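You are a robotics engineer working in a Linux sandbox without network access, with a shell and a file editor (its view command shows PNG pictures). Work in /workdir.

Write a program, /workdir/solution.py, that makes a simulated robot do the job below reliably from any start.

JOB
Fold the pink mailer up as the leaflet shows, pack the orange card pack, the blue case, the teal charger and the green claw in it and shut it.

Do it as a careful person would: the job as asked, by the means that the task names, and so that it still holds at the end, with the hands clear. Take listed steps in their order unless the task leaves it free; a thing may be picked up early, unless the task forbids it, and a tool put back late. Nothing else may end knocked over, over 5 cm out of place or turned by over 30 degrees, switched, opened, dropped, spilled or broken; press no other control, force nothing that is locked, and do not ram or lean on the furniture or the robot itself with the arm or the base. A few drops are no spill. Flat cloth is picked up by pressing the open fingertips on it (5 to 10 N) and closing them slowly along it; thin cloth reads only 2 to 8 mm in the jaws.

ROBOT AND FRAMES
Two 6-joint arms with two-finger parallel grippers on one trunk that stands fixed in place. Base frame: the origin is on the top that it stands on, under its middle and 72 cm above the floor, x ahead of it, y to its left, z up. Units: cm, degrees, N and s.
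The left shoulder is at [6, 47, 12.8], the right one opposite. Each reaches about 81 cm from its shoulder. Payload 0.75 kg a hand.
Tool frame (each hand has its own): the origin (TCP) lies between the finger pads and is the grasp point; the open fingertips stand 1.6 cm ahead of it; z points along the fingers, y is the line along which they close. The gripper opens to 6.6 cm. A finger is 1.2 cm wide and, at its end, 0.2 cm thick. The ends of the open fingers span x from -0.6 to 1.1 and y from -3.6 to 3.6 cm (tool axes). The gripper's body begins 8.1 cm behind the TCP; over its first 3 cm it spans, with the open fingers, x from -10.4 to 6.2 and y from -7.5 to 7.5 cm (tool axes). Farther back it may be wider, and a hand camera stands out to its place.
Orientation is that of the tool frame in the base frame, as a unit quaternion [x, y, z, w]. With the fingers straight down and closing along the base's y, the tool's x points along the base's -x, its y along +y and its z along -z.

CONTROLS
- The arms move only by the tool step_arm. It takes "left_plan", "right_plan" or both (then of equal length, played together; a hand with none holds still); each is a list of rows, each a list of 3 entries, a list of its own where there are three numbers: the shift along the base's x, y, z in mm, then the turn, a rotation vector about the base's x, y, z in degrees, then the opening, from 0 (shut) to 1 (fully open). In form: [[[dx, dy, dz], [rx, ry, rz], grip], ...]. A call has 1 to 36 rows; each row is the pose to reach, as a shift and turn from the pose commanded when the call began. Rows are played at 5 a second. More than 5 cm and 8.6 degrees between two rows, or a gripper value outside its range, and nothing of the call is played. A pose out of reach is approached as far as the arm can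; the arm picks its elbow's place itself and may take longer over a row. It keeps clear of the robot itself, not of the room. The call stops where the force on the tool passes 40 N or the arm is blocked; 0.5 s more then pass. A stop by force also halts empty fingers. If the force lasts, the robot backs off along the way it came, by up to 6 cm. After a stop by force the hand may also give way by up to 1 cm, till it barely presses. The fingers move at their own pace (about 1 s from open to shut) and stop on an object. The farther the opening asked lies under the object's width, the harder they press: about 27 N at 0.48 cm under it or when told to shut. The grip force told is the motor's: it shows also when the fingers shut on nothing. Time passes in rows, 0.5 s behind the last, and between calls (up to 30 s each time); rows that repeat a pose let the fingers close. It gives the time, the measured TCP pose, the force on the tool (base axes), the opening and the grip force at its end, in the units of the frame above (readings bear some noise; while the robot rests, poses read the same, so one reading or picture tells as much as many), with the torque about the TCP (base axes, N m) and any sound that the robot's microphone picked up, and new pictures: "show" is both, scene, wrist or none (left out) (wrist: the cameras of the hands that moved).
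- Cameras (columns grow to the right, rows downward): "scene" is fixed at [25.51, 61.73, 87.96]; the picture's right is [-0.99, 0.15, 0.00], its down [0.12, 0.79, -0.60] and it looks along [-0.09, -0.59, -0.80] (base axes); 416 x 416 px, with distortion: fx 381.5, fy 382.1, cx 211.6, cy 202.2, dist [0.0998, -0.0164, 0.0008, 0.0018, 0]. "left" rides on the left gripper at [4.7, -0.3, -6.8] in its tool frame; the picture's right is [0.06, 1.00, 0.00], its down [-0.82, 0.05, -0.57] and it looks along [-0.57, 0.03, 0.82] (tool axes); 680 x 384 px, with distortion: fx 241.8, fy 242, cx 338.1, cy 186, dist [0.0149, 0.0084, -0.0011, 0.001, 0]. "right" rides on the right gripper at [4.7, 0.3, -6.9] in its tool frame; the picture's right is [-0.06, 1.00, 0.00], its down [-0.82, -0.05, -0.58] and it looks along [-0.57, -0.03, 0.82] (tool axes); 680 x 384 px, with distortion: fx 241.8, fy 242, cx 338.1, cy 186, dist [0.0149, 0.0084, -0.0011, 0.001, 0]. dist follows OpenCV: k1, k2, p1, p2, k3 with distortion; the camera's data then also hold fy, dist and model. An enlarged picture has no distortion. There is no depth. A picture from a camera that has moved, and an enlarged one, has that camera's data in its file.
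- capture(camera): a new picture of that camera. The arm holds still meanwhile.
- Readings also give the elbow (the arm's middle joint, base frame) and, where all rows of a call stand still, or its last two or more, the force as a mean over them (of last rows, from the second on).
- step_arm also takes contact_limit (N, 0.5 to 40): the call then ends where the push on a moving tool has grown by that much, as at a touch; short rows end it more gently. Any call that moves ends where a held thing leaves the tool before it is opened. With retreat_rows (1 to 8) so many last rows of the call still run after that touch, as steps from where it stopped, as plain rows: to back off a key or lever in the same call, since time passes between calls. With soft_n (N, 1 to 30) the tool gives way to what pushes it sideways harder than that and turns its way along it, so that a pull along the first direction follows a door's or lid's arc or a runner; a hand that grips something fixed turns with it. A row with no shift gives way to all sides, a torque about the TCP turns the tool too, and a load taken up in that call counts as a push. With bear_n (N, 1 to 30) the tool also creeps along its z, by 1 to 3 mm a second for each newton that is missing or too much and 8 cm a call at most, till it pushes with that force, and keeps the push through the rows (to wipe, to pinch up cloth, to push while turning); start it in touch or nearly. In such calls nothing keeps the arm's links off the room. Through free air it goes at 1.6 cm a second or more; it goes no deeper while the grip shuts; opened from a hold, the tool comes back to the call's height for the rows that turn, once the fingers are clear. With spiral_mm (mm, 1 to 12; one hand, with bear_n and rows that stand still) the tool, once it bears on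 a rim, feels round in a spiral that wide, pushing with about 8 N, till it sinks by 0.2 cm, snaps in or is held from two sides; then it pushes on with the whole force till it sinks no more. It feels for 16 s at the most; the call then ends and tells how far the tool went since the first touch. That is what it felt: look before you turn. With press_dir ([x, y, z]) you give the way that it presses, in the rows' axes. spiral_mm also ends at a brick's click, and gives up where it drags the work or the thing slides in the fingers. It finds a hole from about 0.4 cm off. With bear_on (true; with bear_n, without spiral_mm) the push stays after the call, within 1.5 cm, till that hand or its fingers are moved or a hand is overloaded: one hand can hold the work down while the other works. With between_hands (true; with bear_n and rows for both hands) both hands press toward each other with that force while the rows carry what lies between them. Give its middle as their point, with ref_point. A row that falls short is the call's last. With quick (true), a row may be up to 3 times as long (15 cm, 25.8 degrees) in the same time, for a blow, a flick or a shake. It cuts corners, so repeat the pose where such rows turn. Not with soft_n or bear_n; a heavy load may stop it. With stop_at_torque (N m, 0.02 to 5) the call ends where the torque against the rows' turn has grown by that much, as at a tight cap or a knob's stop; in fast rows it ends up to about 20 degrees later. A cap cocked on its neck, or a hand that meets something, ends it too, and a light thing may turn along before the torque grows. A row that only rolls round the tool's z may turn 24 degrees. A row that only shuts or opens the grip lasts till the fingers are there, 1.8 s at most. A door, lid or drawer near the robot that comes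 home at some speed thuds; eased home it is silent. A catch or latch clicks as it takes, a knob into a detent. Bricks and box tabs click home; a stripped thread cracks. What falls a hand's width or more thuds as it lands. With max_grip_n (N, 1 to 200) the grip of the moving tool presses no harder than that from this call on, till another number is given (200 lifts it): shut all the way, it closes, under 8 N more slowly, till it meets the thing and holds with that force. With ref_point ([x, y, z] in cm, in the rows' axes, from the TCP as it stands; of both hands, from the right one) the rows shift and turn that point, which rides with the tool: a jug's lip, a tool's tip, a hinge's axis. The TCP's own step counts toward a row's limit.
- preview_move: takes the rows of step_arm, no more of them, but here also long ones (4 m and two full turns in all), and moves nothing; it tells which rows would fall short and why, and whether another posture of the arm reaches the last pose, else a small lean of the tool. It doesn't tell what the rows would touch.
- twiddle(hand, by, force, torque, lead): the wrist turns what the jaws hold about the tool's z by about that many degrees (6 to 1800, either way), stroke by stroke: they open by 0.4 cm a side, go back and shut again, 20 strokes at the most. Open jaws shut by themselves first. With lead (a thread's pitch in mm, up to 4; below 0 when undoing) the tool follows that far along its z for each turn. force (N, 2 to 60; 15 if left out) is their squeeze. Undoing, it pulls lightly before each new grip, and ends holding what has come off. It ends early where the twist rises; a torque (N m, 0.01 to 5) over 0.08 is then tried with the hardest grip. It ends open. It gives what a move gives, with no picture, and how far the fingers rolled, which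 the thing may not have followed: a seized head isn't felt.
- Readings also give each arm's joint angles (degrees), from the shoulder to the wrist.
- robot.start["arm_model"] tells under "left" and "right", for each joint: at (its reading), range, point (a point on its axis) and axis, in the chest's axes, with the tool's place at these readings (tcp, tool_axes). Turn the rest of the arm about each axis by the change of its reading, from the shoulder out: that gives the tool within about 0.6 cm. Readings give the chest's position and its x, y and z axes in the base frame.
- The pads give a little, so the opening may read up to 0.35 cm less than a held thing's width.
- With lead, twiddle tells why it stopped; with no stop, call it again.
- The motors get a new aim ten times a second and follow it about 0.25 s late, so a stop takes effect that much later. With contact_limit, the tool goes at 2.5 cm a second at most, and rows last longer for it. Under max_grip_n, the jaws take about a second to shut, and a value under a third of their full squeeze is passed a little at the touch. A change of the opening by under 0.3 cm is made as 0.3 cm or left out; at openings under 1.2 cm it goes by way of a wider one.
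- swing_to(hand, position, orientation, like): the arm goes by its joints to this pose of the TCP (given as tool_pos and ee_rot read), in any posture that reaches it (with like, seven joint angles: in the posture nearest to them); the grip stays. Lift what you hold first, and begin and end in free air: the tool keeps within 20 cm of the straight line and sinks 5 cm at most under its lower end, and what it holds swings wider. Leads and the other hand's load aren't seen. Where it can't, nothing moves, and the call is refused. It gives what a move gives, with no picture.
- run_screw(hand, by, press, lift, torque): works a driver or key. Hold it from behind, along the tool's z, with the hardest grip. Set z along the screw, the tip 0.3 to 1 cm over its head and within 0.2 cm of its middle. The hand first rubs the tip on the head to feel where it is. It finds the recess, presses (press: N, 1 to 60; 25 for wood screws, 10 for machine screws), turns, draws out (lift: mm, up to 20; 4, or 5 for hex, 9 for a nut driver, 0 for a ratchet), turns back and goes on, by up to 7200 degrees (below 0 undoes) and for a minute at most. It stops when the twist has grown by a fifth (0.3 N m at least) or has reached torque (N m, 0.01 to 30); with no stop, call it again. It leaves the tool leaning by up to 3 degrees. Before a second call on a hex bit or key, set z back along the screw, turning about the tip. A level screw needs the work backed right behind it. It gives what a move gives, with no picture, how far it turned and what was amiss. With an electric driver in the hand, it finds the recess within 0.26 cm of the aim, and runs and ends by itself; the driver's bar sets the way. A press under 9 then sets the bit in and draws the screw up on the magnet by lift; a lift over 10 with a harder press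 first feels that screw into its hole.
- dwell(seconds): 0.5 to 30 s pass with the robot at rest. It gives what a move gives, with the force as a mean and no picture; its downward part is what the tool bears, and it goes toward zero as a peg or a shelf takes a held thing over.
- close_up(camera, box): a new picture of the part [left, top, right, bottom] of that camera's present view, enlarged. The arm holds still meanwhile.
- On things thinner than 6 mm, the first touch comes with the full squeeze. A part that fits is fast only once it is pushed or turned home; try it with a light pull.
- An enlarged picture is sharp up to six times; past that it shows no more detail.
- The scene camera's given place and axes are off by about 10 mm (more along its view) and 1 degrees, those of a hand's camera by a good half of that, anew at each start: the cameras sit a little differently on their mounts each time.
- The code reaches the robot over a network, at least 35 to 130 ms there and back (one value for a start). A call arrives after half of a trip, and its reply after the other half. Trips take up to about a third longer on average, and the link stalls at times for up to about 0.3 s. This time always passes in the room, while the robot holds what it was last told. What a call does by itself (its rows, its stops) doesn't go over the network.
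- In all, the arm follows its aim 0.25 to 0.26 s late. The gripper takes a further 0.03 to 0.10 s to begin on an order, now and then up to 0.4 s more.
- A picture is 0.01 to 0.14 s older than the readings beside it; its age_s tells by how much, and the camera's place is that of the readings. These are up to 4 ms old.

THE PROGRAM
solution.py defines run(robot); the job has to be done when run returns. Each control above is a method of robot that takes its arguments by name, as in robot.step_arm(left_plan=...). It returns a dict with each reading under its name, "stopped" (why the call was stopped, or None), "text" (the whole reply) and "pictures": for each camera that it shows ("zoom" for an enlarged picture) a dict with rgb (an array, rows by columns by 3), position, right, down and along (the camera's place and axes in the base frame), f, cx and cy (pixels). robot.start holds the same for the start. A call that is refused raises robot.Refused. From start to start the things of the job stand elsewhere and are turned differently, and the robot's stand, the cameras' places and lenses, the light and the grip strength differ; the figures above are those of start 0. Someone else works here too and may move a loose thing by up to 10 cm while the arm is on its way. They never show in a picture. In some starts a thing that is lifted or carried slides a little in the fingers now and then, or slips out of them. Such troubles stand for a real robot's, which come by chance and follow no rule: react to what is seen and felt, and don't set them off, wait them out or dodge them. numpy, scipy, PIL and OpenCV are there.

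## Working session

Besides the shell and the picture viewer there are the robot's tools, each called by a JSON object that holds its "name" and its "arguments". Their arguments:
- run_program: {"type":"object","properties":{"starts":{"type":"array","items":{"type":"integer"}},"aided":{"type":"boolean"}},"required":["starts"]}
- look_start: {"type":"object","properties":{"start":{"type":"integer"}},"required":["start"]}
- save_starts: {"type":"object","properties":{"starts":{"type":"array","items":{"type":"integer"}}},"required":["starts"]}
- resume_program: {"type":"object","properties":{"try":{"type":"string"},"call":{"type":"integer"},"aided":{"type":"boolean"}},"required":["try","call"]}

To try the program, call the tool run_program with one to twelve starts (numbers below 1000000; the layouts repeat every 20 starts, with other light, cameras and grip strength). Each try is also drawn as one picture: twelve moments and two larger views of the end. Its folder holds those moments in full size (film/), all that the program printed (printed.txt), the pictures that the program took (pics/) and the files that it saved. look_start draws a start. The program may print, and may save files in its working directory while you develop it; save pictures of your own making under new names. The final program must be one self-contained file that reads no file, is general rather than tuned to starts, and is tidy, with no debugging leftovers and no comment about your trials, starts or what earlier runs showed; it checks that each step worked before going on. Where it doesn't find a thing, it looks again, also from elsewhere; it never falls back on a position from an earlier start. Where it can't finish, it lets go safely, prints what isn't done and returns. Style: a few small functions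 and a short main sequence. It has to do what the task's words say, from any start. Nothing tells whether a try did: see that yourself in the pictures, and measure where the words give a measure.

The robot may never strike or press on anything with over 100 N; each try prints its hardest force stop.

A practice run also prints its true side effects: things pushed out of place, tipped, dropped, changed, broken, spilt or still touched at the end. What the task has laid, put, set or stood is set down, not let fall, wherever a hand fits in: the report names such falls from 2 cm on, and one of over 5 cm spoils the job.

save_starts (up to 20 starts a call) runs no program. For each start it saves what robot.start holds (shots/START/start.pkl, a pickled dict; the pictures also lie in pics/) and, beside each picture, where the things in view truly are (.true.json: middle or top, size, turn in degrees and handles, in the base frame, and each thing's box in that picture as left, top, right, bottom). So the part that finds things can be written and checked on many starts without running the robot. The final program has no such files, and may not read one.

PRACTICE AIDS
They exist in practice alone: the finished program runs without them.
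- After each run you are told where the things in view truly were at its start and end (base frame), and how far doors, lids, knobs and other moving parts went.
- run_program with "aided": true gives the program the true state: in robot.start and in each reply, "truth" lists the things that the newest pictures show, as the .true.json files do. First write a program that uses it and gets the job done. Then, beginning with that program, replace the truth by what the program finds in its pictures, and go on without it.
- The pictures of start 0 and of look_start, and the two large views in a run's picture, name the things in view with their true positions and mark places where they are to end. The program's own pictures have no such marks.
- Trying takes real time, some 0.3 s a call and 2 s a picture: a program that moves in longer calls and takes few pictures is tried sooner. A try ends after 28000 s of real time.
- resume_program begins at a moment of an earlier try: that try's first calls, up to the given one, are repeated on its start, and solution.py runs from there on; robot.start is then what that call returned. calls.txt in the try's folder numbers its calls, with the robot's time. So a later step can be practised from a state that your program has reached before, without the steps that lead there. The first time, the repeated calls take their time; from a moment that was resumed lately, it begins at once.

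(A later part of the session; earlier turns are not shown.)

```bash
cd /workdir && ls -la && wc -l src/*.py *.py
```

```text
total 328
drwxr-xr-x  9 agent agent  4096 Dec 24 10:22 .
drwxr-xr-x 22 root  root   4096 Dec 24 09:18 ..
-rw-r--r--  1 agent agent  9882 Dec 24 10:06 an1.pkl
-rw-r--r--  1 agent agent  2726 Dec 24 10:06 an1.py
-rw-r--r--  1 agent agent 18157 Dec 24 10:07 an2.pkl
-rw-r--r--  1 agent agent  1905 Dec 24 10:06 an2.py
-rw-r--r--  1 agent agent  1981 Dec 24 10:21 an3.py
-rw-r--r--  1 agent agent  1522 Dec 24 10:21 an4.py
-rw-r--r--  1 agent agent   788 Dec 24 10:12 build.py
-rw-r--r--  1 agent agent  6321 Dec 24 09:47 ctl.py
-rw-r--r--  1 agent agent  4872 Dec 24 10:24 dev.py
-rw-r--r--  1 agent agent   716 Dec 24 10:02 e1.py
-rw-r--r--  1 agent agent  1110 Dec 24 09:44 e2.py
-rw-r--r--  1 agent agent  1116 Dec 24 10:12 e3.py
-rw-r--r--  1 agent agent   488 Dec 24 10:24 e4.py
-rw-r--r--  1 agent agent  1251 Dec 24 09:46 fr.py
-rw-r--r--  1 agent agent  2313 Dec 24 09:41 kin.py
-rw-r--r--  1 agent agent  1177 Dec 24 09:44 kin0.py
-rw-r--r--  1 agent agent  1732 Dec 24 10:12 lib.py
-rw-r--r--  1 agent agent  3665 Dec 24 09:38 lib0.py
-rw-r--r--  1 agent agent 85774 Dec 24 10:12 log.pkl
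-rw-r--r--  1 agent agent  9243 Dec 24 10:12 marks.pkl
-rw-r--r--  1 agent agent   525 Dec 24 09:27 mont.py
drwxr-xr-x  2 agent agent  4096 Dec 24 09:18 pics
-rw-r--r--  1 agent agent   937 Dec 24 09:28 rect.py
drwxr-xr-x 22 agent agent  4096 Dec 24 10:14 runs
-rw-r--r--  1 agent agent  3639 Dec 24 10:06 see.py
-rw-r--r--  1 agent agent  1566 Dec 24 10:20 sh.py
drwxr-xr-x 22 agent agent  4096 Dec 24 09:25 shots
-rw-r--r--  1 agent agent  1421 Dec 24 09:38 show.py
drwxr-xr-x  2 agent agent  4096 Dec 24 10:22 sim
-rw-r--r--  1 agent agent 10730 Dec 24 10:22 simlib.py
-rw-r--r--  1 agent agent   469 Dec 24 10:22 simrun.py
-rw-r--r--  1 agent agent 34057 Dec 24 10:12 solution.py
drwxr-xr-x  2 agent agent  4096 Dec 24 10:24 src
drwxr-xr-x  3 agent agent  4096 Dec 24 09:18 start0
-rw-r--r--  1 agent agent   488 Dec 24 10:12 t1.py
-rw-r--r--  1 agent agent  1091 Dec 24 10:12 t2.py
-rw-r--r--  1 agent agent   928 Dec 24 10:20 t3.py
drwxr-xr-x  2 agent agent  4096 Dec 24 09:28 v
   238 src/a_model.py
   120 src/b_arms.py
   169 src/c_see.py
    96 src/d_cell.py
   191 src/e_plan.py
    89 src/f_fold.py
    42 an1.py
    35 an2.py
    33 an3.py
    22 an4.py
    13 build.py
   104 ctl.py
    82 dev.py
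    15 e1.py
    24 e2.py
    21 e3.py
    11 e4.py
    21 fr.py
    45 kin.py
    25 kin0.py
    27 lib.py
    68 lib0.py
    12 mont.py
    21 rect.py
    56 see.py
    18 sh.py
    21 show.py
   109 simlib.py
     6 simrun.py
   675 solution.py
     8 t1.py
    19 t2.py
    11 t3.py
  2447 total
```

```bash
cd /workdir && cat src/a_model.py src/b_arms.py
```

```text
"""Fold the pink mailer, pack the four things in it and shut it.

Lengths are in cm and forces in N. Joint angles are in radians, all other angles in degrees.
"""
from collections import namedtuple

import cv2
import numpy as np
from scipy.optimize import least_squares
from scipy.spatial.distance import cdist
from scipy.spatial.transform import Rotation


class Failed(Exception):
    """A step did not work."""


# ---------------------------------------------------------------- geometry

X, Y, Z = np.eye(3)


def unit(v):
    v = np.asarray(v, float)
    return v / (np.linalg.norm(v, axis=-1, keepdims=True) + 1e-12)


def turn(vector):
    """Rotation matrix of a rotation vector in degrees."""
    vector = np.asarray(vector, float)
    return Rotation.from_rotvec(vector.reshape(-1, 3), degrees=True).as_matrix().reshape(vector.shape + (3,))


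def turn_of(R):
    return Rotation.from_matrix(R).as_rotvec(degrees=True)


def sin(degrees):
    return np.sin(np.radians(degrees))


def cos(degrees):
    return np.cos(np.radians(degrees))


# ---------------------------------------------------------------- the arms

HANDS = LEFT, RIGHT = 'left', 'right'
OTHER = {LEFT: RIGHT, RIGHT: LEFT}
SHOULDER = {LEFT: np.array([6, 47, 12.8]), RIGHT: np.array([6, -47, 12.8])}
UPPER_ARM, CRANK, FOREARM, WRIST = 30.59, np.radians(11.22), 30.0, 19.98
LINKS = np.array([0 * Z, UPPER_ARM * (np.sin(CRANK) * X + np.cos(CRANK) * Z), FOREARM * Z, 0 * Z, WRIST * Z, 0 * Z])
AXES = np.array([Z, Y, Y, Z, Y, Z])
TIP = np.array([0.3, 0, 1.6])       # midway between the fingertips, in the tool frame
OPEN = 6.6
# The joints keep to these angles: inside their range, off a folded elbow and off a straight wrist.
LOWEST, HIGHEST = np.radians([[-150, -95, 30, -170, 10, -170], [150, 66, 155, 170, 121, 170]])

# Balls (x, y, z, radius; from TIP) that cover one shut finger, and the rest of the hand.
FINGER = np.array([[0, .1, -.4, .4], [0, .5, -2, 1.1], [-.2, 1, -4, 1.7], [-.4, 1.5, -6.5, 2.4]])
PALM = np.array([[-.2, y, -10.2, 2] for y in (-6, -3, 0, 3, 6)]
                + [[4.3, 0, -9.5, 2], [-5, 0, -13, 3], [-8.2, 0, -12.8, 3.2], [0, 0, -14, 3.4], [0, 0, -18, 3.4], [0, 0, -21.6, 3.6]])

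# Where a hand is to be: its TIP, the tool's axes (columns), the opening and the force it pushes with.
Pose = namedtuple('Pose', 'tip R gap force', defaults=[0 * Z])


def chain(hand, q):
    """The points and axes of the six joints (the last point is the TCP), and the tool's axes."""
    R, p, points, axes = np.eye(3), SHOULDER[hand] + 0 * q[..., :3], [], []
    for i in range(6):
        R = R @ turn(np.degrees(q[..., i, None]) * AXES[i])
        points.append(p)
        axes.append(R @ AXES[i])
        p = p + R @ LINKS[i]
    return np.stack(points, -2), np.stack(axes, -2), R


def tip_of(hand, q):
    points, _, R = chain(hand, q)
    return points[..., 5, :] + R @ TIP, R


def joints_for(hand, tip, R):
    """Joint angles with the elbow up; out of reach the arm is stretched."""
    wrist = tip - R @ (TIP + WRIST * Z) - SHOULDER[hand]
    bend = np.arccos(np.clip(((wrist ** 2).sum(-1) - UPPER_ARM ** 2 - FOREARM ** 2) / (2 * UPPER_ARM * FOREARM), -1, 1))
    lean = (np.arctan2(np.hypot(wrist[..., 0], wrist[..., 1]), wrist[..., 2])
            - np.arctan2(FOREARM * np.sin(bend), UPPER_ARM + FOREARM * np.cos(bend)))
    swing = np.arctan2(wrist[..., 1], wrist[..., 0])
    M = turn(-np.degrees(lean + bend)[..., None] * Y) @ turn(-np.degrees(swing)[..., None] * Z) @ R
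    return np.stack([swing, lean - CRANK, bend + CRANK, np.arctan2(M[..., 1, 2], M[..., 0, 2]),
                     np.arccos(np.clip(M[..., 2, 2], -1, 1)), np.arctan2(M[..., 2, 1], -M[..., 2, 0])], -1)


def leeway(q):
    """Degrees left to the nearest joint limit."""
    return np.degrees(np.minimum(q - LOWEST, HIGHEST - q)).min(-1)


def hand_balls(tip, R, gap):
    """Balls that cover a hand (or one in each of several poses): eight for the fingers, then the rest."""
    finger = FINGER + [0, gap / 2, 0, 0]
    local = np.vstack([finger, finger * [1, -1, 1, 1], PALM])
    centres = tip[..., None, :] + local[:, :3] @ R.swapaxes(-1, -2)
    return np.concatenate([centres, local[:, 3:] + 0 * centres[..., :1]], -1)


def arm_balls(hand, q, gap):
    """Like hand_balls for the postures q, followed by balls for the forearm and the upper arm."""
    points, _, R = chain(hand, q)
    share = np.linspace(0, 1, 7)[1:, None]
    centres = np.concatenate([points[..., [a], :] * (1 - share) + points[..., [b], :] * share for a, b in ((4, 2), (2, 1))], -2)
    links = np.concatenate([centres, 3.6 + 0 * centres[..., :1]], -1)
    return np.concatenate([hand_balls(points[..., 5, :] + R @ TIP, R, gap), links], -2)


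def distance(balls, others):
    """The least distance of each ball from any of the others."""
    flat = balls.reshape(-1, 4)
    return ((cdist(flat[:, :3], others[:, :3]) - others[:, 3]).min(1) - flat[:, 3]).reshape(balls.shape[:-1])


def as_balls(points, radius):
    return np.c_[points, np.full(len(points), radius)]


POLE = np.array([[0, 0, 1, 5.2], [0, 0, 5, 4.8], [0, 0, 9, 3.2]] + [[0, 0, z, 2] for z in range(12, 60, 2)])
BASES = {hand: np.array([[x, y, 3, 8], [x, y, 11, 6], [x - 12, y, 2, 6]]) for hand, (x, y, _) in SHOULDER.items()}


# ---------------------------------------------------------------- the mailer
# Its frame lies under the middle of its floor, with y toward the lid. Parts on the side +x end in '+'.

CARD = 0.3
WALL_Y, LID_Y, TUCK_Y = 6.66, 12.96, 25.94
EAR_X, OUTER_X, TOP_X, INNER_X, END_X, WING_X, WING_END = 10.5, 10.84, 17.13, 17.81, 23.83, 9.7, 15.03
SIDE = {1: '+', -1: '-'}

# The panel it hangs on, a point of that crease, the way from there into the panel, its outline on the flat blank.
Panel = namedtuple('Panel', 'parent crease outward outline')


def blank_panels():
    def both_sides(half):
        return half + [(-x, y) for x, y in half[::-1]]

    def side(outline, s, t=1):
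        return [(s * x, t * y) for x, y in outline][::s * t]

    def band(half):
        return [(x, -y) for x, y in half] + half[::-1]

    ear = [(EAR_X, 6.99), (16.33, 6.99), (16.69, 7.38), (16.69, 11.13), (14.17, 12.5), (EAR_X, 12.77)]
    inner = band([(INNER_X, 6.38), (END_X, 6.06), (END_X, 4.7), (24.08, 4.5), (24.08, 2.5), (END_X, 2.3)])
    wing = [(WING_X, 13.27), (10.68, 13.46), (12.17, 14.33), (13.6, 16.06), (WING_END, 18.62), (WING_END, 23.3), (WING_X, 25.28)]
    panels = {'floor': (None, 0, Z, both_sides([(OUTER_X, -WALL_Y), (OUTER_X, WALL_Y)])),
              'front': ('floor', WALL_Y, -Y, both_sides([(.4, -11.95), (.9, -12.35), (1.1, -LID_Y), (EAR_X, -LID_Y), (EAR_X, -WALL_Y)])),
              'back': ('floor', WALL_Y, Y, both_sides([(EAR_X, WALL_Y), (EAR_X, LID_Y)])),
              'lid': ('back', LID_Y, Y, both_sides([(WING_X, LID_Y), (WING_X, TUCK_Y)])),
              'tuck': ('lid', TUCK_Y, Y, both_sides([(9.19, TUCK_Y), (9.19, 29.7), (8.55, 30.98), (7.3, 31.6)]))}
    for s, n in SIDE.items():
        panels.update({'outer' + n: ('floor', OUTER_X, s * X, side(band([(OUTER_X, 6.78), (TOP_X, 6.78)]), s)),
                       'top' + n: ('outer' + n, TOP_X, s * X, side(band([(TOP_X, 6.38), (INNER_X, 6.38)]), s)),
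                       'inner' + n: ('top' + n, INNER_X, s * X, side(inner, s)),
                       'front ear' + n: ('front', EAR_X, s * X, side(ear, s, -1)),
                       'back ear' + n: ('back', EAR_X, s * X, side(ear, s)),
                       'wing' + n: ('lid', WING_X, s * X, side(wing, s))})
    return {name: Panel(parent, at * way + CARD / 2 * Z, way, np.float32(outline))
            for name, (parent, at, way, outline) in panels.items()}


PANELS = blank_panels()
SLOTS = [np.float32([(s * 10.145 + a * .225, t * 3.51 + b * 1.36) for a, b in ((-1, -1), (-1, 1), (1, 1), (1, -1))])
         for s in SIDE for t in SIDE]
CHART = np.zeros((800, 800), np.uint8)          # the panels' numbers from 1, on a grid of 1 mm
for number, panel in enumerate(PANELS.values(), 1):
    cv2.fillPoly(CHART, [np.int32(np.round(panel.outline * 10 + 400))], number)


def panel_at(flat):
    """Index of the panel at points of the flat blank, or -1."""
    cell = np.clip(np.round(flat[..., :2] * 10 + 400), 0, 799).astype(int)
    return CHART[cell[..., 1], cell[..., 0]].astype(int) - 1


def along(outline, step):
    """Points along an outline, and its outward normals there."""
    points, normals = [], []
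    for a, b in zip(outline, np.roll(outline, -1, 0)):
        count = int(np.linalg.norm(b - a) / step)
        points += [[*(a + (b - a) * (i + .5) / count), 0] for i in range(count)]
        normals += [unit([b[1] - a[1], a[0] - b[0], 0])] * count
    return np.array(points), np.array(normals)


def cut_edges():
    """Points on the blank's cut edges, their outward normals and the panels they belong to."""
    found = []
    for index, outline in list(enumerate(p.outline for p in PANELS.values()))[1:] + [(0, slot) for slot in SLOTS]:
        points, normals = along(outline, .4)
        beyond = panel_at(points + .14 * normals)
        names = list(PANELS)
        cut = [index == 0 or b < 0 or names[index] != PANELS[names[b]].parent and names[b] != PANELS[names[index]].parent
               for b in beyond]
        found.append(np.c_[points + CARD / 2 * Z, normals, np.full(len(points), index)][cut])
    found = np.vstack(found)
    return found[:, :3], found[:, 3:6], found[:, 6].astype(int)


EDGE, EDGE_NORMAL, EDGE_PANEL = cut_edges()
FACE = np.array([[x, y, CARD / 2] for x in np.arange(-23.25, 24, 1.5) for y in np.arange(-12, 32, 1.5)])
FACE = FACE[panel_at(FACE) >= 0]
FACE_PANEL = panel_at(FACE)


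def flat_box(x, y, yaw):
    """The mailer's state: its place on the table and the angle of each crease."""
    return dict(dict.fromkeys(list(PANELS)[1:], 0.), x=x, y=y, yaw=yaw)


def frames(box):
    """For each panel, the turn and shift from the flat blank to the base frame."""
    found = {'floor': (turn(box['yaw'] * Z), np.array([box['x'], box['y'], 0.]))}
    folds = turn([np.cross(p.outward, Z) * box[name] for name, p in PANELS.items() if p.parent])
    for (name, panel), fold in zip(list(PANELS.items())[1:], folds):
        R, shift = found[panel.parent]
        found[name] = R @ fold, R @ (panel.crease - fold @ panel.crease) + shift
    return tuple(map(np.array, zip(*found.values())))


def placed(frame, points, panels):
    return np.einsum('nij,nj->ni', frame[0][panels], points) + frame[1][panels]


def box_balls(box):
    frame = frames(box)
    return as_balls(np.vstack([placed(frame, FACE, FACE_PANEL), placed(frame, EDGE[::3], EDGE_PANEL[::3])]), CARD / 2)


# ---------------------------------------------------------------- moving

# Per joint: the sag under gravity (rad per N m), the lag that friction leaves, and the stiffness (N m per rad).
SAG = np.radians([0, .16, .11, .55, .35, 0])
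LAG, LAG_PER_LOAD = np.radians([[.18, .55, .48, .25, .28, .22], [0, .07, 0, 0, 0, 0]])
STIFFNESS = np.array([160, 265, 227, 60, 60, 30.])
PARKED = {LEFT: np.radians([0, -22, 108, 0, 88, 0]), RIGHT: np.radians([0, -22, 108, 0, 88, 0])}

Posture = namedtuple('Posture', 'q gap force', defaults=[0 * Z])


class Arms:
    """Moves the hands to true poses, making up for the joints' offsets, sag and friction."""

    def __init__(self, robot):
        self.robot = robot
        self.offset = {hand: np.zeros(6) for hand in HANDS}     # true angles minus read ones
        self.heading = {hand: np.zeros(6) for hand in HANDS}    # the way that each joint last moved
        self.aim, self.sent = {}, {}
        for hand in HANDS:
            self.reading = robot.swing_to(hand=hand, position=list(robot.start[hand + '_tool_pos'] + Z),
                                          orientation=list(robot.start[hand + '_ee_rot']))
            self.sent[hand] = (robot.start[hand + '_tool_pos'] + Z,
                               Rotation.from_quat(robot.start[hand + '_ee_rot']).as_matrix())
            self.aim[hand] = Posture(self.read(hand), OPEN)

    def read_pose(self, hand):
        return np.array(self.reading[hand + '_tool_pos']), Rotation.from_quat(self.reading[hand + '_ee_rot']).as_matrix()

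    def read(self, hand):
        position, R = self.read_pose(hand)
        return joints_for(hand, position + R @ TIP, R)

    def pose(self, hand):
        """Where the hand truly is."""
        return Pose(*tip_of(hand, self.read(hand) + self.offset[hand]), self.reading[hand + '_finger_gap'])

    def aimed(self, hand):
        return Pose(*tip_of(hand, self.aim[hand].q), *self.aim[hand][1:])

    def balls(self, hand):
        return arm_balls(hand, *self.aim[hand][:2])

    def set_offset(self, hand, offset):
        self.aim[hand] = self.aim[hand]._replace(q=self.aim[hand].q + offset - self.offset[hand])
        self.offset[hand] = offset

    def command(self, hand, posture):
        """The pose to ask for so that the arm comes to this posture next."""
        self.heading[hand] = np.clip(self.heading[hand] + (posture.q - self.aim[hand].q) / np.radians(.12), -1, 1)
        self.aim[hand] = posture
        points, axes, R = chain(hand, posture.q)
        weights = (8.8, points[2], 2), (5.9, points[4], 4), (8.8, (points[4] + points[5]) / 2, 6)
        gravity = sum(-weight / 100 * np.cross(axes, at - points)[:, 2] * (np.arange(6) < joints) for weight, at, joints in weights)
        push = np.cross(axes, points[5] + R @ TIP - points) @ posture.force / 100
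        points, _, R = chain(hand, posture.q - self.offset[hand] - SAG * gravity + push / STIFFNESS
                             + self.heading[hand] * (LAG + LAG_PER_LOAD * abs(gravity)))
        return points[5], R

    def play(self, tracks, **options):
        """Go through equally long lists of postures, five a second."""
        rows, last = [], {hand: self.sent[hand] for hand in tracks}
        for postures in zip(*tracks.values()):
            now = {hand: self.command(hand, posture) for hand, posture in zip(tracks, postures)}
            steps = {hand: (now[hand][0] - last[hand][0], turn_of(now[hand][1] @ last[hand][1].T)) for hand in tracks}
            count = 1 + int(max(max(np.linalg.norm(s) / 4.9, np.linalg.norm(t) / 8.5) for s, t in steps.values()))
            rows += [{hand: (last[hand][0] + s * share, turn(t * share) @ last[hand][1], self.aim[hand].gap)
                      for hand, (s, t) in steps.items()} for share in np.arange(1, count + 1) / count]
            last = now
        for first in range(0, len(rows), 36):
            part = rows[first:first + 36]
            self.reading = self.robot.step_arm(**options, **{hand + '_plan': [
                [(10 * (p - self.sent[hand][0])).tolist(), turn_of(R @ self.sent[hand][1].T).tolist(), float(np.clip(gap / OPEN, 0, 1))]
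                for p, R, gap in (row[hand] for row in part)] for hand in tracks})
            self.sent.update({hand: part[-1][hand][:2] for hand in tracks})
            if self.reading['stopped']:
                for hand in HANDS:
                    self.sent[hand] = self.read_pose(hand)
                    self.aim[hand] = Posture(self.read(hand) + self.offset[hand], self.reading[hand + '_finger_gap'])
                raise Failed(self.reading['stopped'])

    def move(self, paths, step=1.2, **options):
        """Go straight from pose to pose; a row is at most step long. The hands reach their nth poses together."""
        tracks, last = {hand: [] for hand in paths}, {hand: self.aimed(hand) for hand in paths}
        for poses in zip(*paths.values()):
            now = dict(zip(paths, poses))
            turns = {hand: turn_of(now[hand].R @ last[hand].R.T) for hand in paths}
            count = 1 + int(max(max(np.linalg.norm(now[hand].tip - last[hand].tip) / step, np.linalg.norm(turns[hand]) / 7,
                                    abs(now[hand].gap - last[hand].gap) / min(step, 1.3)) for hand in paths))
            for hand in paths:
                a, b = last[hand], now[hand]
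                for share in np.arange(1, count + 1) / count:
                    q = joints_for(hand, a.tip + (b.tip - a.tip) * share, turn(turns[hand] * share) @ a.R)
                    tracks[hand].append(Posture(q, a.gap + (b.gap - a.gap) * share, a.force + (b.force - a.force) * share))
            last = now
        self.play(tracks, **options)

    def route(self, hand, goal, gap, obstacles):
        """Postures that lead to the goal through free air, by way of one posture between where that is needed."""
        def line(a, b):
            points = tip_of(hand, np.linspace(a, b, 9))[0]
            length = np.linalg.norm(np.diff(points, axis=0), axis=1).sum()
            return np.linspace(a, b, 2 + int(max(length / 4, np.degrees(np.linalg.norm(b - a)) / 8)))[1:]

        def room(track):
            balls = arm_balls(hand, track, max(gap, self.aim[hand].gap))
            return np.minimum(distance(balls, obstacles), balls[..., 2] - balls[..., 3]).min(-1)

        start, random = self.aim[hand].q, np.random.default_rng(0)
        ends = room(np.array([start, goal])) - .3
        for spread in np.linspace(0, 1, 150) ** .7:
            between = (start + goal) / 2 + spread * np.radians(random.normal([0, -25, 0, 0, 15, 0], [25, 20, 20, 25, 25, 20]))
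            between = np.clip(between, LOWEST, HIGHEST)
            track = np.vstack([line(start, between), line(between, goal)]) if spread else line(start, goal)
            rows = np.arange(len(track))
            if (room(track) >= np.minimum(2.5, np.minimum(ends[0] + .4 * rows, ends[1] + .4 * rows[::-1]))).all():
                return [Posture(q, gap) for q in track]
        raise Failed(f'no free way for the {hand} arm')
```

```bash
cd /workdir && cat src/c_see.py src/d_cell.py
```

```text
# ---------------------------------------------------------------- seeing

class View:
    """A picture and its camera. A hand's camera also has the arm's read angles and its place in the tool frame."""

    def __init__(self, picture, camera, arms):
        self.rgb, self.camera = np.float32(picture['rgb']), camera
        self.focal = np.array([picture['f'], picture.get('fy', picture['f'])])
        self.centre = np.array([picture['cx'], picture['cy']])
        self.dist = np.array(picture.get('dist', np.zeros(5)), float)
        axes = Rotation.from_matrix(np.transpose([picture['right'], picture['down'], picture['along']])).as_matrix()
        self.told = self.place = np.array(picture['position'], float), axes
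        if camera in HANDS:
            position, R = arms.read_pose(camera)
            self.q, self.gap = arms.read(camera), arms.reading[camera + '_finger_gap']
            self.told = (self.place[0] - position) @ R, R.T @ axes
        red, green, blue = cv2.GaussianBlur(self.rgb, (0, 0), 1).transpose(2, 0, 1)
        self.pink = red - green + np.minimum(blue - green, 0)
        self.slope = np.dstack(np.gradient(self.pink)[::-1])
        self.is_pink = cv2.blur(self.pink, (3, 3)) > .16 * cv2.blur(red, (3, 3)) + 2
        self.contrast = np.median(self.pink[self.is_pink]) if self.is_pink.any() else 40

    def true_place(self, mount, offset=None):
        """The camera's place, given the error of its mount (shift and turn) and its arm's joint offsets."""
        position, axes = self.told[0] + mount[:3], turn(mount[3:]) @ self.told[1]
        if self.camera not in HANDS:
            return position, axes
        points, _, R = chain(self.camera, self.q + offset)
        return points[5] + R @ position, R @ axes

    def pixels(self, points, place=None):
        position, axes = place or self.place
        local = (points - position) @ axes
        x, y = np.moveaxis(local[..., :2] / np.maximum(local[..., 2:], 1e-3), -1, 0)
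        k1, k2, p1, p2, k3 = self.dist
        r = np.minimum(x * x + y * y, 4)
        scale = 1 + r * (k1 + r * (k2 + r * k3)) + 2 * np.clip(p1 * y + p2 * x, -.1, .1)
        return np.stack([x * scale + p2 * r, y * scale + p1 * r], -1) * self.focal + self.centre

    def shows(self, pixels):
        return ((pixels > 2) & (pixels < np.array(self.pink.shape[::-1]) - 3)).all(-1)


def sample(image, pixels):
    return cv2.remap(np.float32(image), np.float32(np.clip(pixels, -9, 9999)), None, cv2.INTER_LINEAR)


def table_grid(low, high, step, height=0.):
    x, y = np.meshgrid(np.arange(low[0], high[0], step), np.arange(low[1], high[1], step))
    return np.dstack([x, y, 0 * x + height])


def best_match(score, grid, shape, size, yaws):
    """Place (x, y, yaw) and worth of the best match on a map of the table; shape weighs points in its own frame."""
    step = grid[0, 1, 0] - grid[0, 0, 0]
    half = int(size / step)
    patch = table_grid([-half] * 2, [half + 1] * 2, 1) * step
    padded, found = np.float32(np.pad(score, half)), []
    for yaw in yaws:
        weights = np.float32(shape(patch @ turn(yaw * Z)))
        _, worth, _, (column, row) = cv2.minMaxLoc(cv2.matchTemplate(padded, weights, cv2.TM_CCORR))
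        found.append((worth / weights[weights > 0].sum(), *grid[row, column, :2], yaw))
    return max(found)[1:], max(found)[0]


def spot_blank(views):
    """The rough place of the flat blank, or None."""
    grid = table_grid((-25, -70), (70, 70), 1.)
    pink = np.max([sample(view.is_pink, view.pixels(grid)) for view in views], 0)
    place, worth = best_match(pink, grid, lambda points: np.where(panel_at(points) >= 0, 1, -.5), 34, range(0, 360, 3))
    return flat_box(*place) if worth > .35 else None


def hidden(frame, points, eye):
    """Which points have a panel between them and the eye."""
    R, shift = frame
    start = np.einsum('pji,pnj->pni', R, points - shift[:, None])
    way = unit(np.einsum('pji,pj->pi', R, eye - shift)[:, None] - start)
    reach = (CARD / 2 - start[..., 2]) / (way[..., 2] + 1e-9)
    return ((reach > .1) & (reach < np.linalg.norm(points - eye, axis=1)) & (panel_at(start + way * reach[..., None]) >= 0)).any(0)


def edges_in(view, frame, place):
    """The cut edges that the view should show: points of the blank, their panels, pixels and outward normals."""
    facing = (unit(place[0] - placed(frame, EDGE, EDGE_PANEL)) * frame[0][EDGE_PANEL, :, 2]).sum(1)
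    flat = EDGE + np.sign(facing)[:, None] * CARD / 2 * Z
    points = placed(frame, flat, EDGE_PANEL)
    pixels = view.pixels(points, place)
    ahead = view.pixels(placed(frame, flat + .05 * np.cross(Z, EDGE_NORMAL), EDGE_PANEL), place) - pixels
    normals = unit(ahead[:, ::-1] * [-1, 1]) * np.sign(facing)[:, None]
    seen = view.shows(pixels) & (abs(facing) > .1)
    seen[seen] = ~hidden(frame, points[seen], place[0])
    return flat[seen], EDGE_PANEL[seen], pixels[seen], normals[seen]


def edge_strength(view, pixels, normals, shifts):
    """How steeply the pink falls off along each normal, at these shifts; about 1 at a clean edge."""
    slope = sample(view.slope, pixels[:, None] + normals[:, None] * shifts[:, None]) / (.27 * view.contrast)
    return -(slope * normals[:, None]).sum(-1) - abs((slope * (normals[:, ::-1] * [-1, 1])[:, None]).sum(-1))


def match_edges(view, frame, place, reach):
    """Like edges_in, but only edges that the picture shows within reach (pixels), at the pixels where it does."""
    flat, panels, pixels, normals = edges_in(view, frame, place)
    if len(flat):
        shifts = np.arange(-reach, reach + .1, .5)
        strength = edge_strength(view, pixels, normals, shifts)
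        rows, best = np.arange(len(flat)), (strength * (1 - .3 * (shifts / reach) ** 2))[:, 1:-1].argmax(1) + 1
        before, peak, after = (strength[rows, best + i] for i in (-1, 0, 1))
        shift = shifts[best] + .5 * np.clip((after - before) / np.maximum(2 * (2 * peak - before - after), 1e-6), -1, 1)
        return tuple(a[peak > .3] for a in (flat, panels, pixels + normals * shift[:, None], normals))
    return flat, panels, pixels, normals


def misfit(view, frame, place, matches):
    flat, panels, pixels, normals = matches
    return ((view.pixels(placed(frame, flat, panels), place) - pixels) * normals).sum(1)


def solve(errors, x, prior, scale):
    """Least squares that shrugs off errors far beyond scale and keeps x near 0 by prior; also the Hessian."""
    base = errors(x)
    J = np.transpose([(errors(x + 1e-3 * step) - base) / 1e-3 for step in np.eye(len(x))])
    new = x
    for _ in range(6):
        weighted = J.T / (1 + ((base + J @ (new - x)) / scale) ** 2)
        hessian = weighted @ J + np.diag((scale / prior) ** 2)
        new = np.linalg.solve(hessian, weighted @ (J @ x - base))
    return new, hessian


def locate_camera(view, box):
    """The camera's place as the blank shows it (in the blank's frame) and the weights of that fix, or None."""
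    def place(x):
        return view.place[0] + x[:3], turn(x[3:]) @ view.place[1]

    frame, x = frames(box), np.zeros(6)
    for reach in 44, 36, 28, 20, 14, 10, 7, 5, 4, 3, 3:
        matches = match_edges(view, frame, place(x), reach)
        x, hessian = solve(lambda x: misfit(view, frame, place(x), matches), x, np.repeat([.8, 3], 3), reach / 6)
    good = (abs(misfit(view, frame, place(x), matches)) < .7).sum()
    if good < max(60, .3 * len(edges_in(view, frame, place(x))[0])):
        return None
    (position, axes), R, shift = place(x), frame[0][0], frame[1][0]
    spread = np.linalg.inv(hessian) + np.diag(np.repeat([.03, .06], 3) ** 2)
    return (position - shift) @ R, R.T @ axes, np.linalg.cholesky(np.linalg.inv(spread)).T


def calibration_from(fixes, box):
    """The blank's place, the joints' offsets and the mounts' errors that explain the cameras' places best."""
    def unpack(x):
        return (flat_box(*(x[:3] + [box['x'], box['y'], box['yaw']])), dict(zip(HANDS, np.radians([x[3:9], x[9:15]]))),
                dict(zip((*HANDS, 'scene'), x[15:].reshape(3, 6))))

    def errors(x):
        blank, offsets, mounts = unpack(x)
        R, found = turn(blank['yaw'] * Z), []
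        for view, (position, axes, weights) in fixes:
            place = view.true_place(mounts[view.camera], offsets.get(view.camera))
            found.append(weights @ np.r_[R @ position + [blank['x'], blank['y'], 0] - place[0], turn_of(R @ axes @ place[1].T)])
        return np.concatenate(found)

    prior = np.r_[9, 9, 9, [2, 1, 1, 4, 3, 4] * 2, [.6, .6, .6, .6, .6, .4] * 2, 1.5, 1.5, 1.5, 1, 1, 1]
    x = np.zeros(len(prior))
    for scale in 30, 10, 4, 2, 2:
        x, _ = solve(errors, x, prior * scale, scale)
    return unpack(x)


# ---------------------------------------------------------------- the workplace

EDGE_FROM_BOARD, LEAFLET_FROM_BOARD = 20, 30


class Cell:
    """The robot with what it knows of the things on the table."""

    def __init__(self, robot):
        self.robot, self.arms = robot, Arms(robot)
        self.mounts = {camera: np.zeros(6) for camera in (*HANDS, 'scene')}
        self.scene = View(robot.start['pictures']['scene'], 'scene', self.arms)
        self.box = None
        self.furniture = POLE
        self.board = None

    def set_board(self, x, y, yaw):
        """The board gives the lie of the workplace: its x runs to the table's edge, and the leaflet stands the other way."""
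        self.board = np.array([x, y, 0]), turn(yaw * Z)
        plate = as_balls(table_grid((-15, -7), (15.1, 7.1), 1).reshape(-1, 3) - .3 * Z, 1)
        load = as_balls(table_grid((-12, -3), (12.1, 3.1), 2).reshape(-1, 3) + 1.7 * Z, 2.5)
        leaflet = as_balls([[-LEAFLET_FROM_BOARD - 3, y, z] for y in range(-70, 71, 3) for z in range(0, 33, 3)], 3)
        local = np.vstack([plate, load, leaflet])
        self.furniture = np.vstack([POLE, np.c_[local[:, :3] @ self.board[1].T + self.board[0], local[:, 3]]])

    def inland(self, points):
        """How far the points lie from the table's edge."""
        return EDGE_FROM_BOARD - (points - self.board[0]) @ self.board[1][:, 0]

    def corrected(self, view):
        view.place = view.true_place(self.mounts[view.camera], self.arms.offset.get(view.camera))
        return view

    def picture(self, camera):
        return self.corrected(View(self.robot.capture(camera=camera)['pictures'][camera], camera, self.arms))

    def close_up(self, points):
        """An enlarged picture of these points from the scene camera."""
        size = len(self.scene.pink)
        pixels = np.clip(self.corrected(self.scene).pixels(points), 0, size)
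        side = int(np.clip(np.ptp(pixels, axis=0).max() + 16, size / 6, size))
        left, top = np.clip((pixels.min(0) + pixels.max(0) - side) / 2, 0, size - side).astype(int).tolist()
        reply = self.robot.close_up(camera='scene', box=[left, top, left + side, top + side])
        return self.corrected(View(reply['pictures']['zoom'], 'scene', self.arms))

    def obstacles(self, hand):
        return np.vstack([self.furniture, self.arms.balls(OTHER[hand])] + ([box_balls(self.box)] if self.box else []))

    def swing(self, hand, q, gap=OPEN):
        self.arms.play({hand: self.arms.route(hand, q, gap, self.obstacles(hand))})

    def travel(self, hand, pose):
        self.swing(hand, joints_for(hand, pose.tip, pose.R), pose.gap)

    def park(self, *hands):
        for hand in hands:
            self.swing(hand, PARKED[hand])


def viewpoints(cell, hand, target, count):
    """Postures, as unlike each other as may be, from which the hand's camera looks at the target."""
    random = np.random.default_rng(1)
    R = turn(random.normal(0, 28, (1500, 3)) * [1, 1, 0]) @ turn(random.uniform(-180, 180, (1500, 1)) * Z) @ turn(180 * Y)
    eye = target + random.normal(0, 5, (1500, 3)) * [1, 1, 0] - R @ unit([-.33, 0, 1]) * random.uniform(22, 32, (1500, 1))
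    tip = eye + R @ [-4.4, 0, 8.4]
    q = joints_for(hand, tip, R)
    q = q[(leeway(q) > 12) & (abs(q[:, 3]) < 1.5) & (abs(q[:, 5]) < 2.3) & (tip[:, 2] > 11) & (R[:, 2, 2] < -.6)]
    balls = arm_balls(hand, q, OPEN)
    q = q[(distance(balls, cell.obstacles(hand)).min(1) > 6) & (balls[:, :19, 0].min(1) > 8) & (balls[..., 2].min(1) > 10)]
    if len(q) < count:
        raise Failed(f'the {hand} hand cannot get a view of the mailer')
    chosen = [abs(q[:, 3:] - [0, 1, 0]).sum(1).argmin()]
    while len(chosen) < count:
        chosen.append(cdist(q * [2, 2, 2, 1, 1.5, .8], q[chosen] * [2, 2, 2, 1, 1.5, .8]).min(1).argmax())
    return sorted(q[chosen], key=lambda angles: angles[5])


def calibrate(cell):
    """Use the flat blank as a target to find the joints' offsets and the cameras' true places."""
    blank = box_balls(cell.box)[:, :3]
    middle = np.array([cell.box['x'], cell.box['y'], 0])
    views = [cell.close_up(blank)]
    for hand in HANDS:
        for q in viewpoints(cell, hand, middle, 12):
            cell.swing(hand, q)
            cell.arms.reading = cell.robot.dwell(seconds=.5)
            views.append(cell.picture(hand))
        cell.park(hand)
    for _ in range(2):
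        fixes = [(view, fix) for view in views if (fix := locate_camera(cell.corrected(view), cell.box))]
        cell.box, offsets, cell.mounts = calibration_from(fixes, cell.box)
        for hand in HANDS:
            cell.arms.set_offset(hand, offsets[hand])
    return views
```

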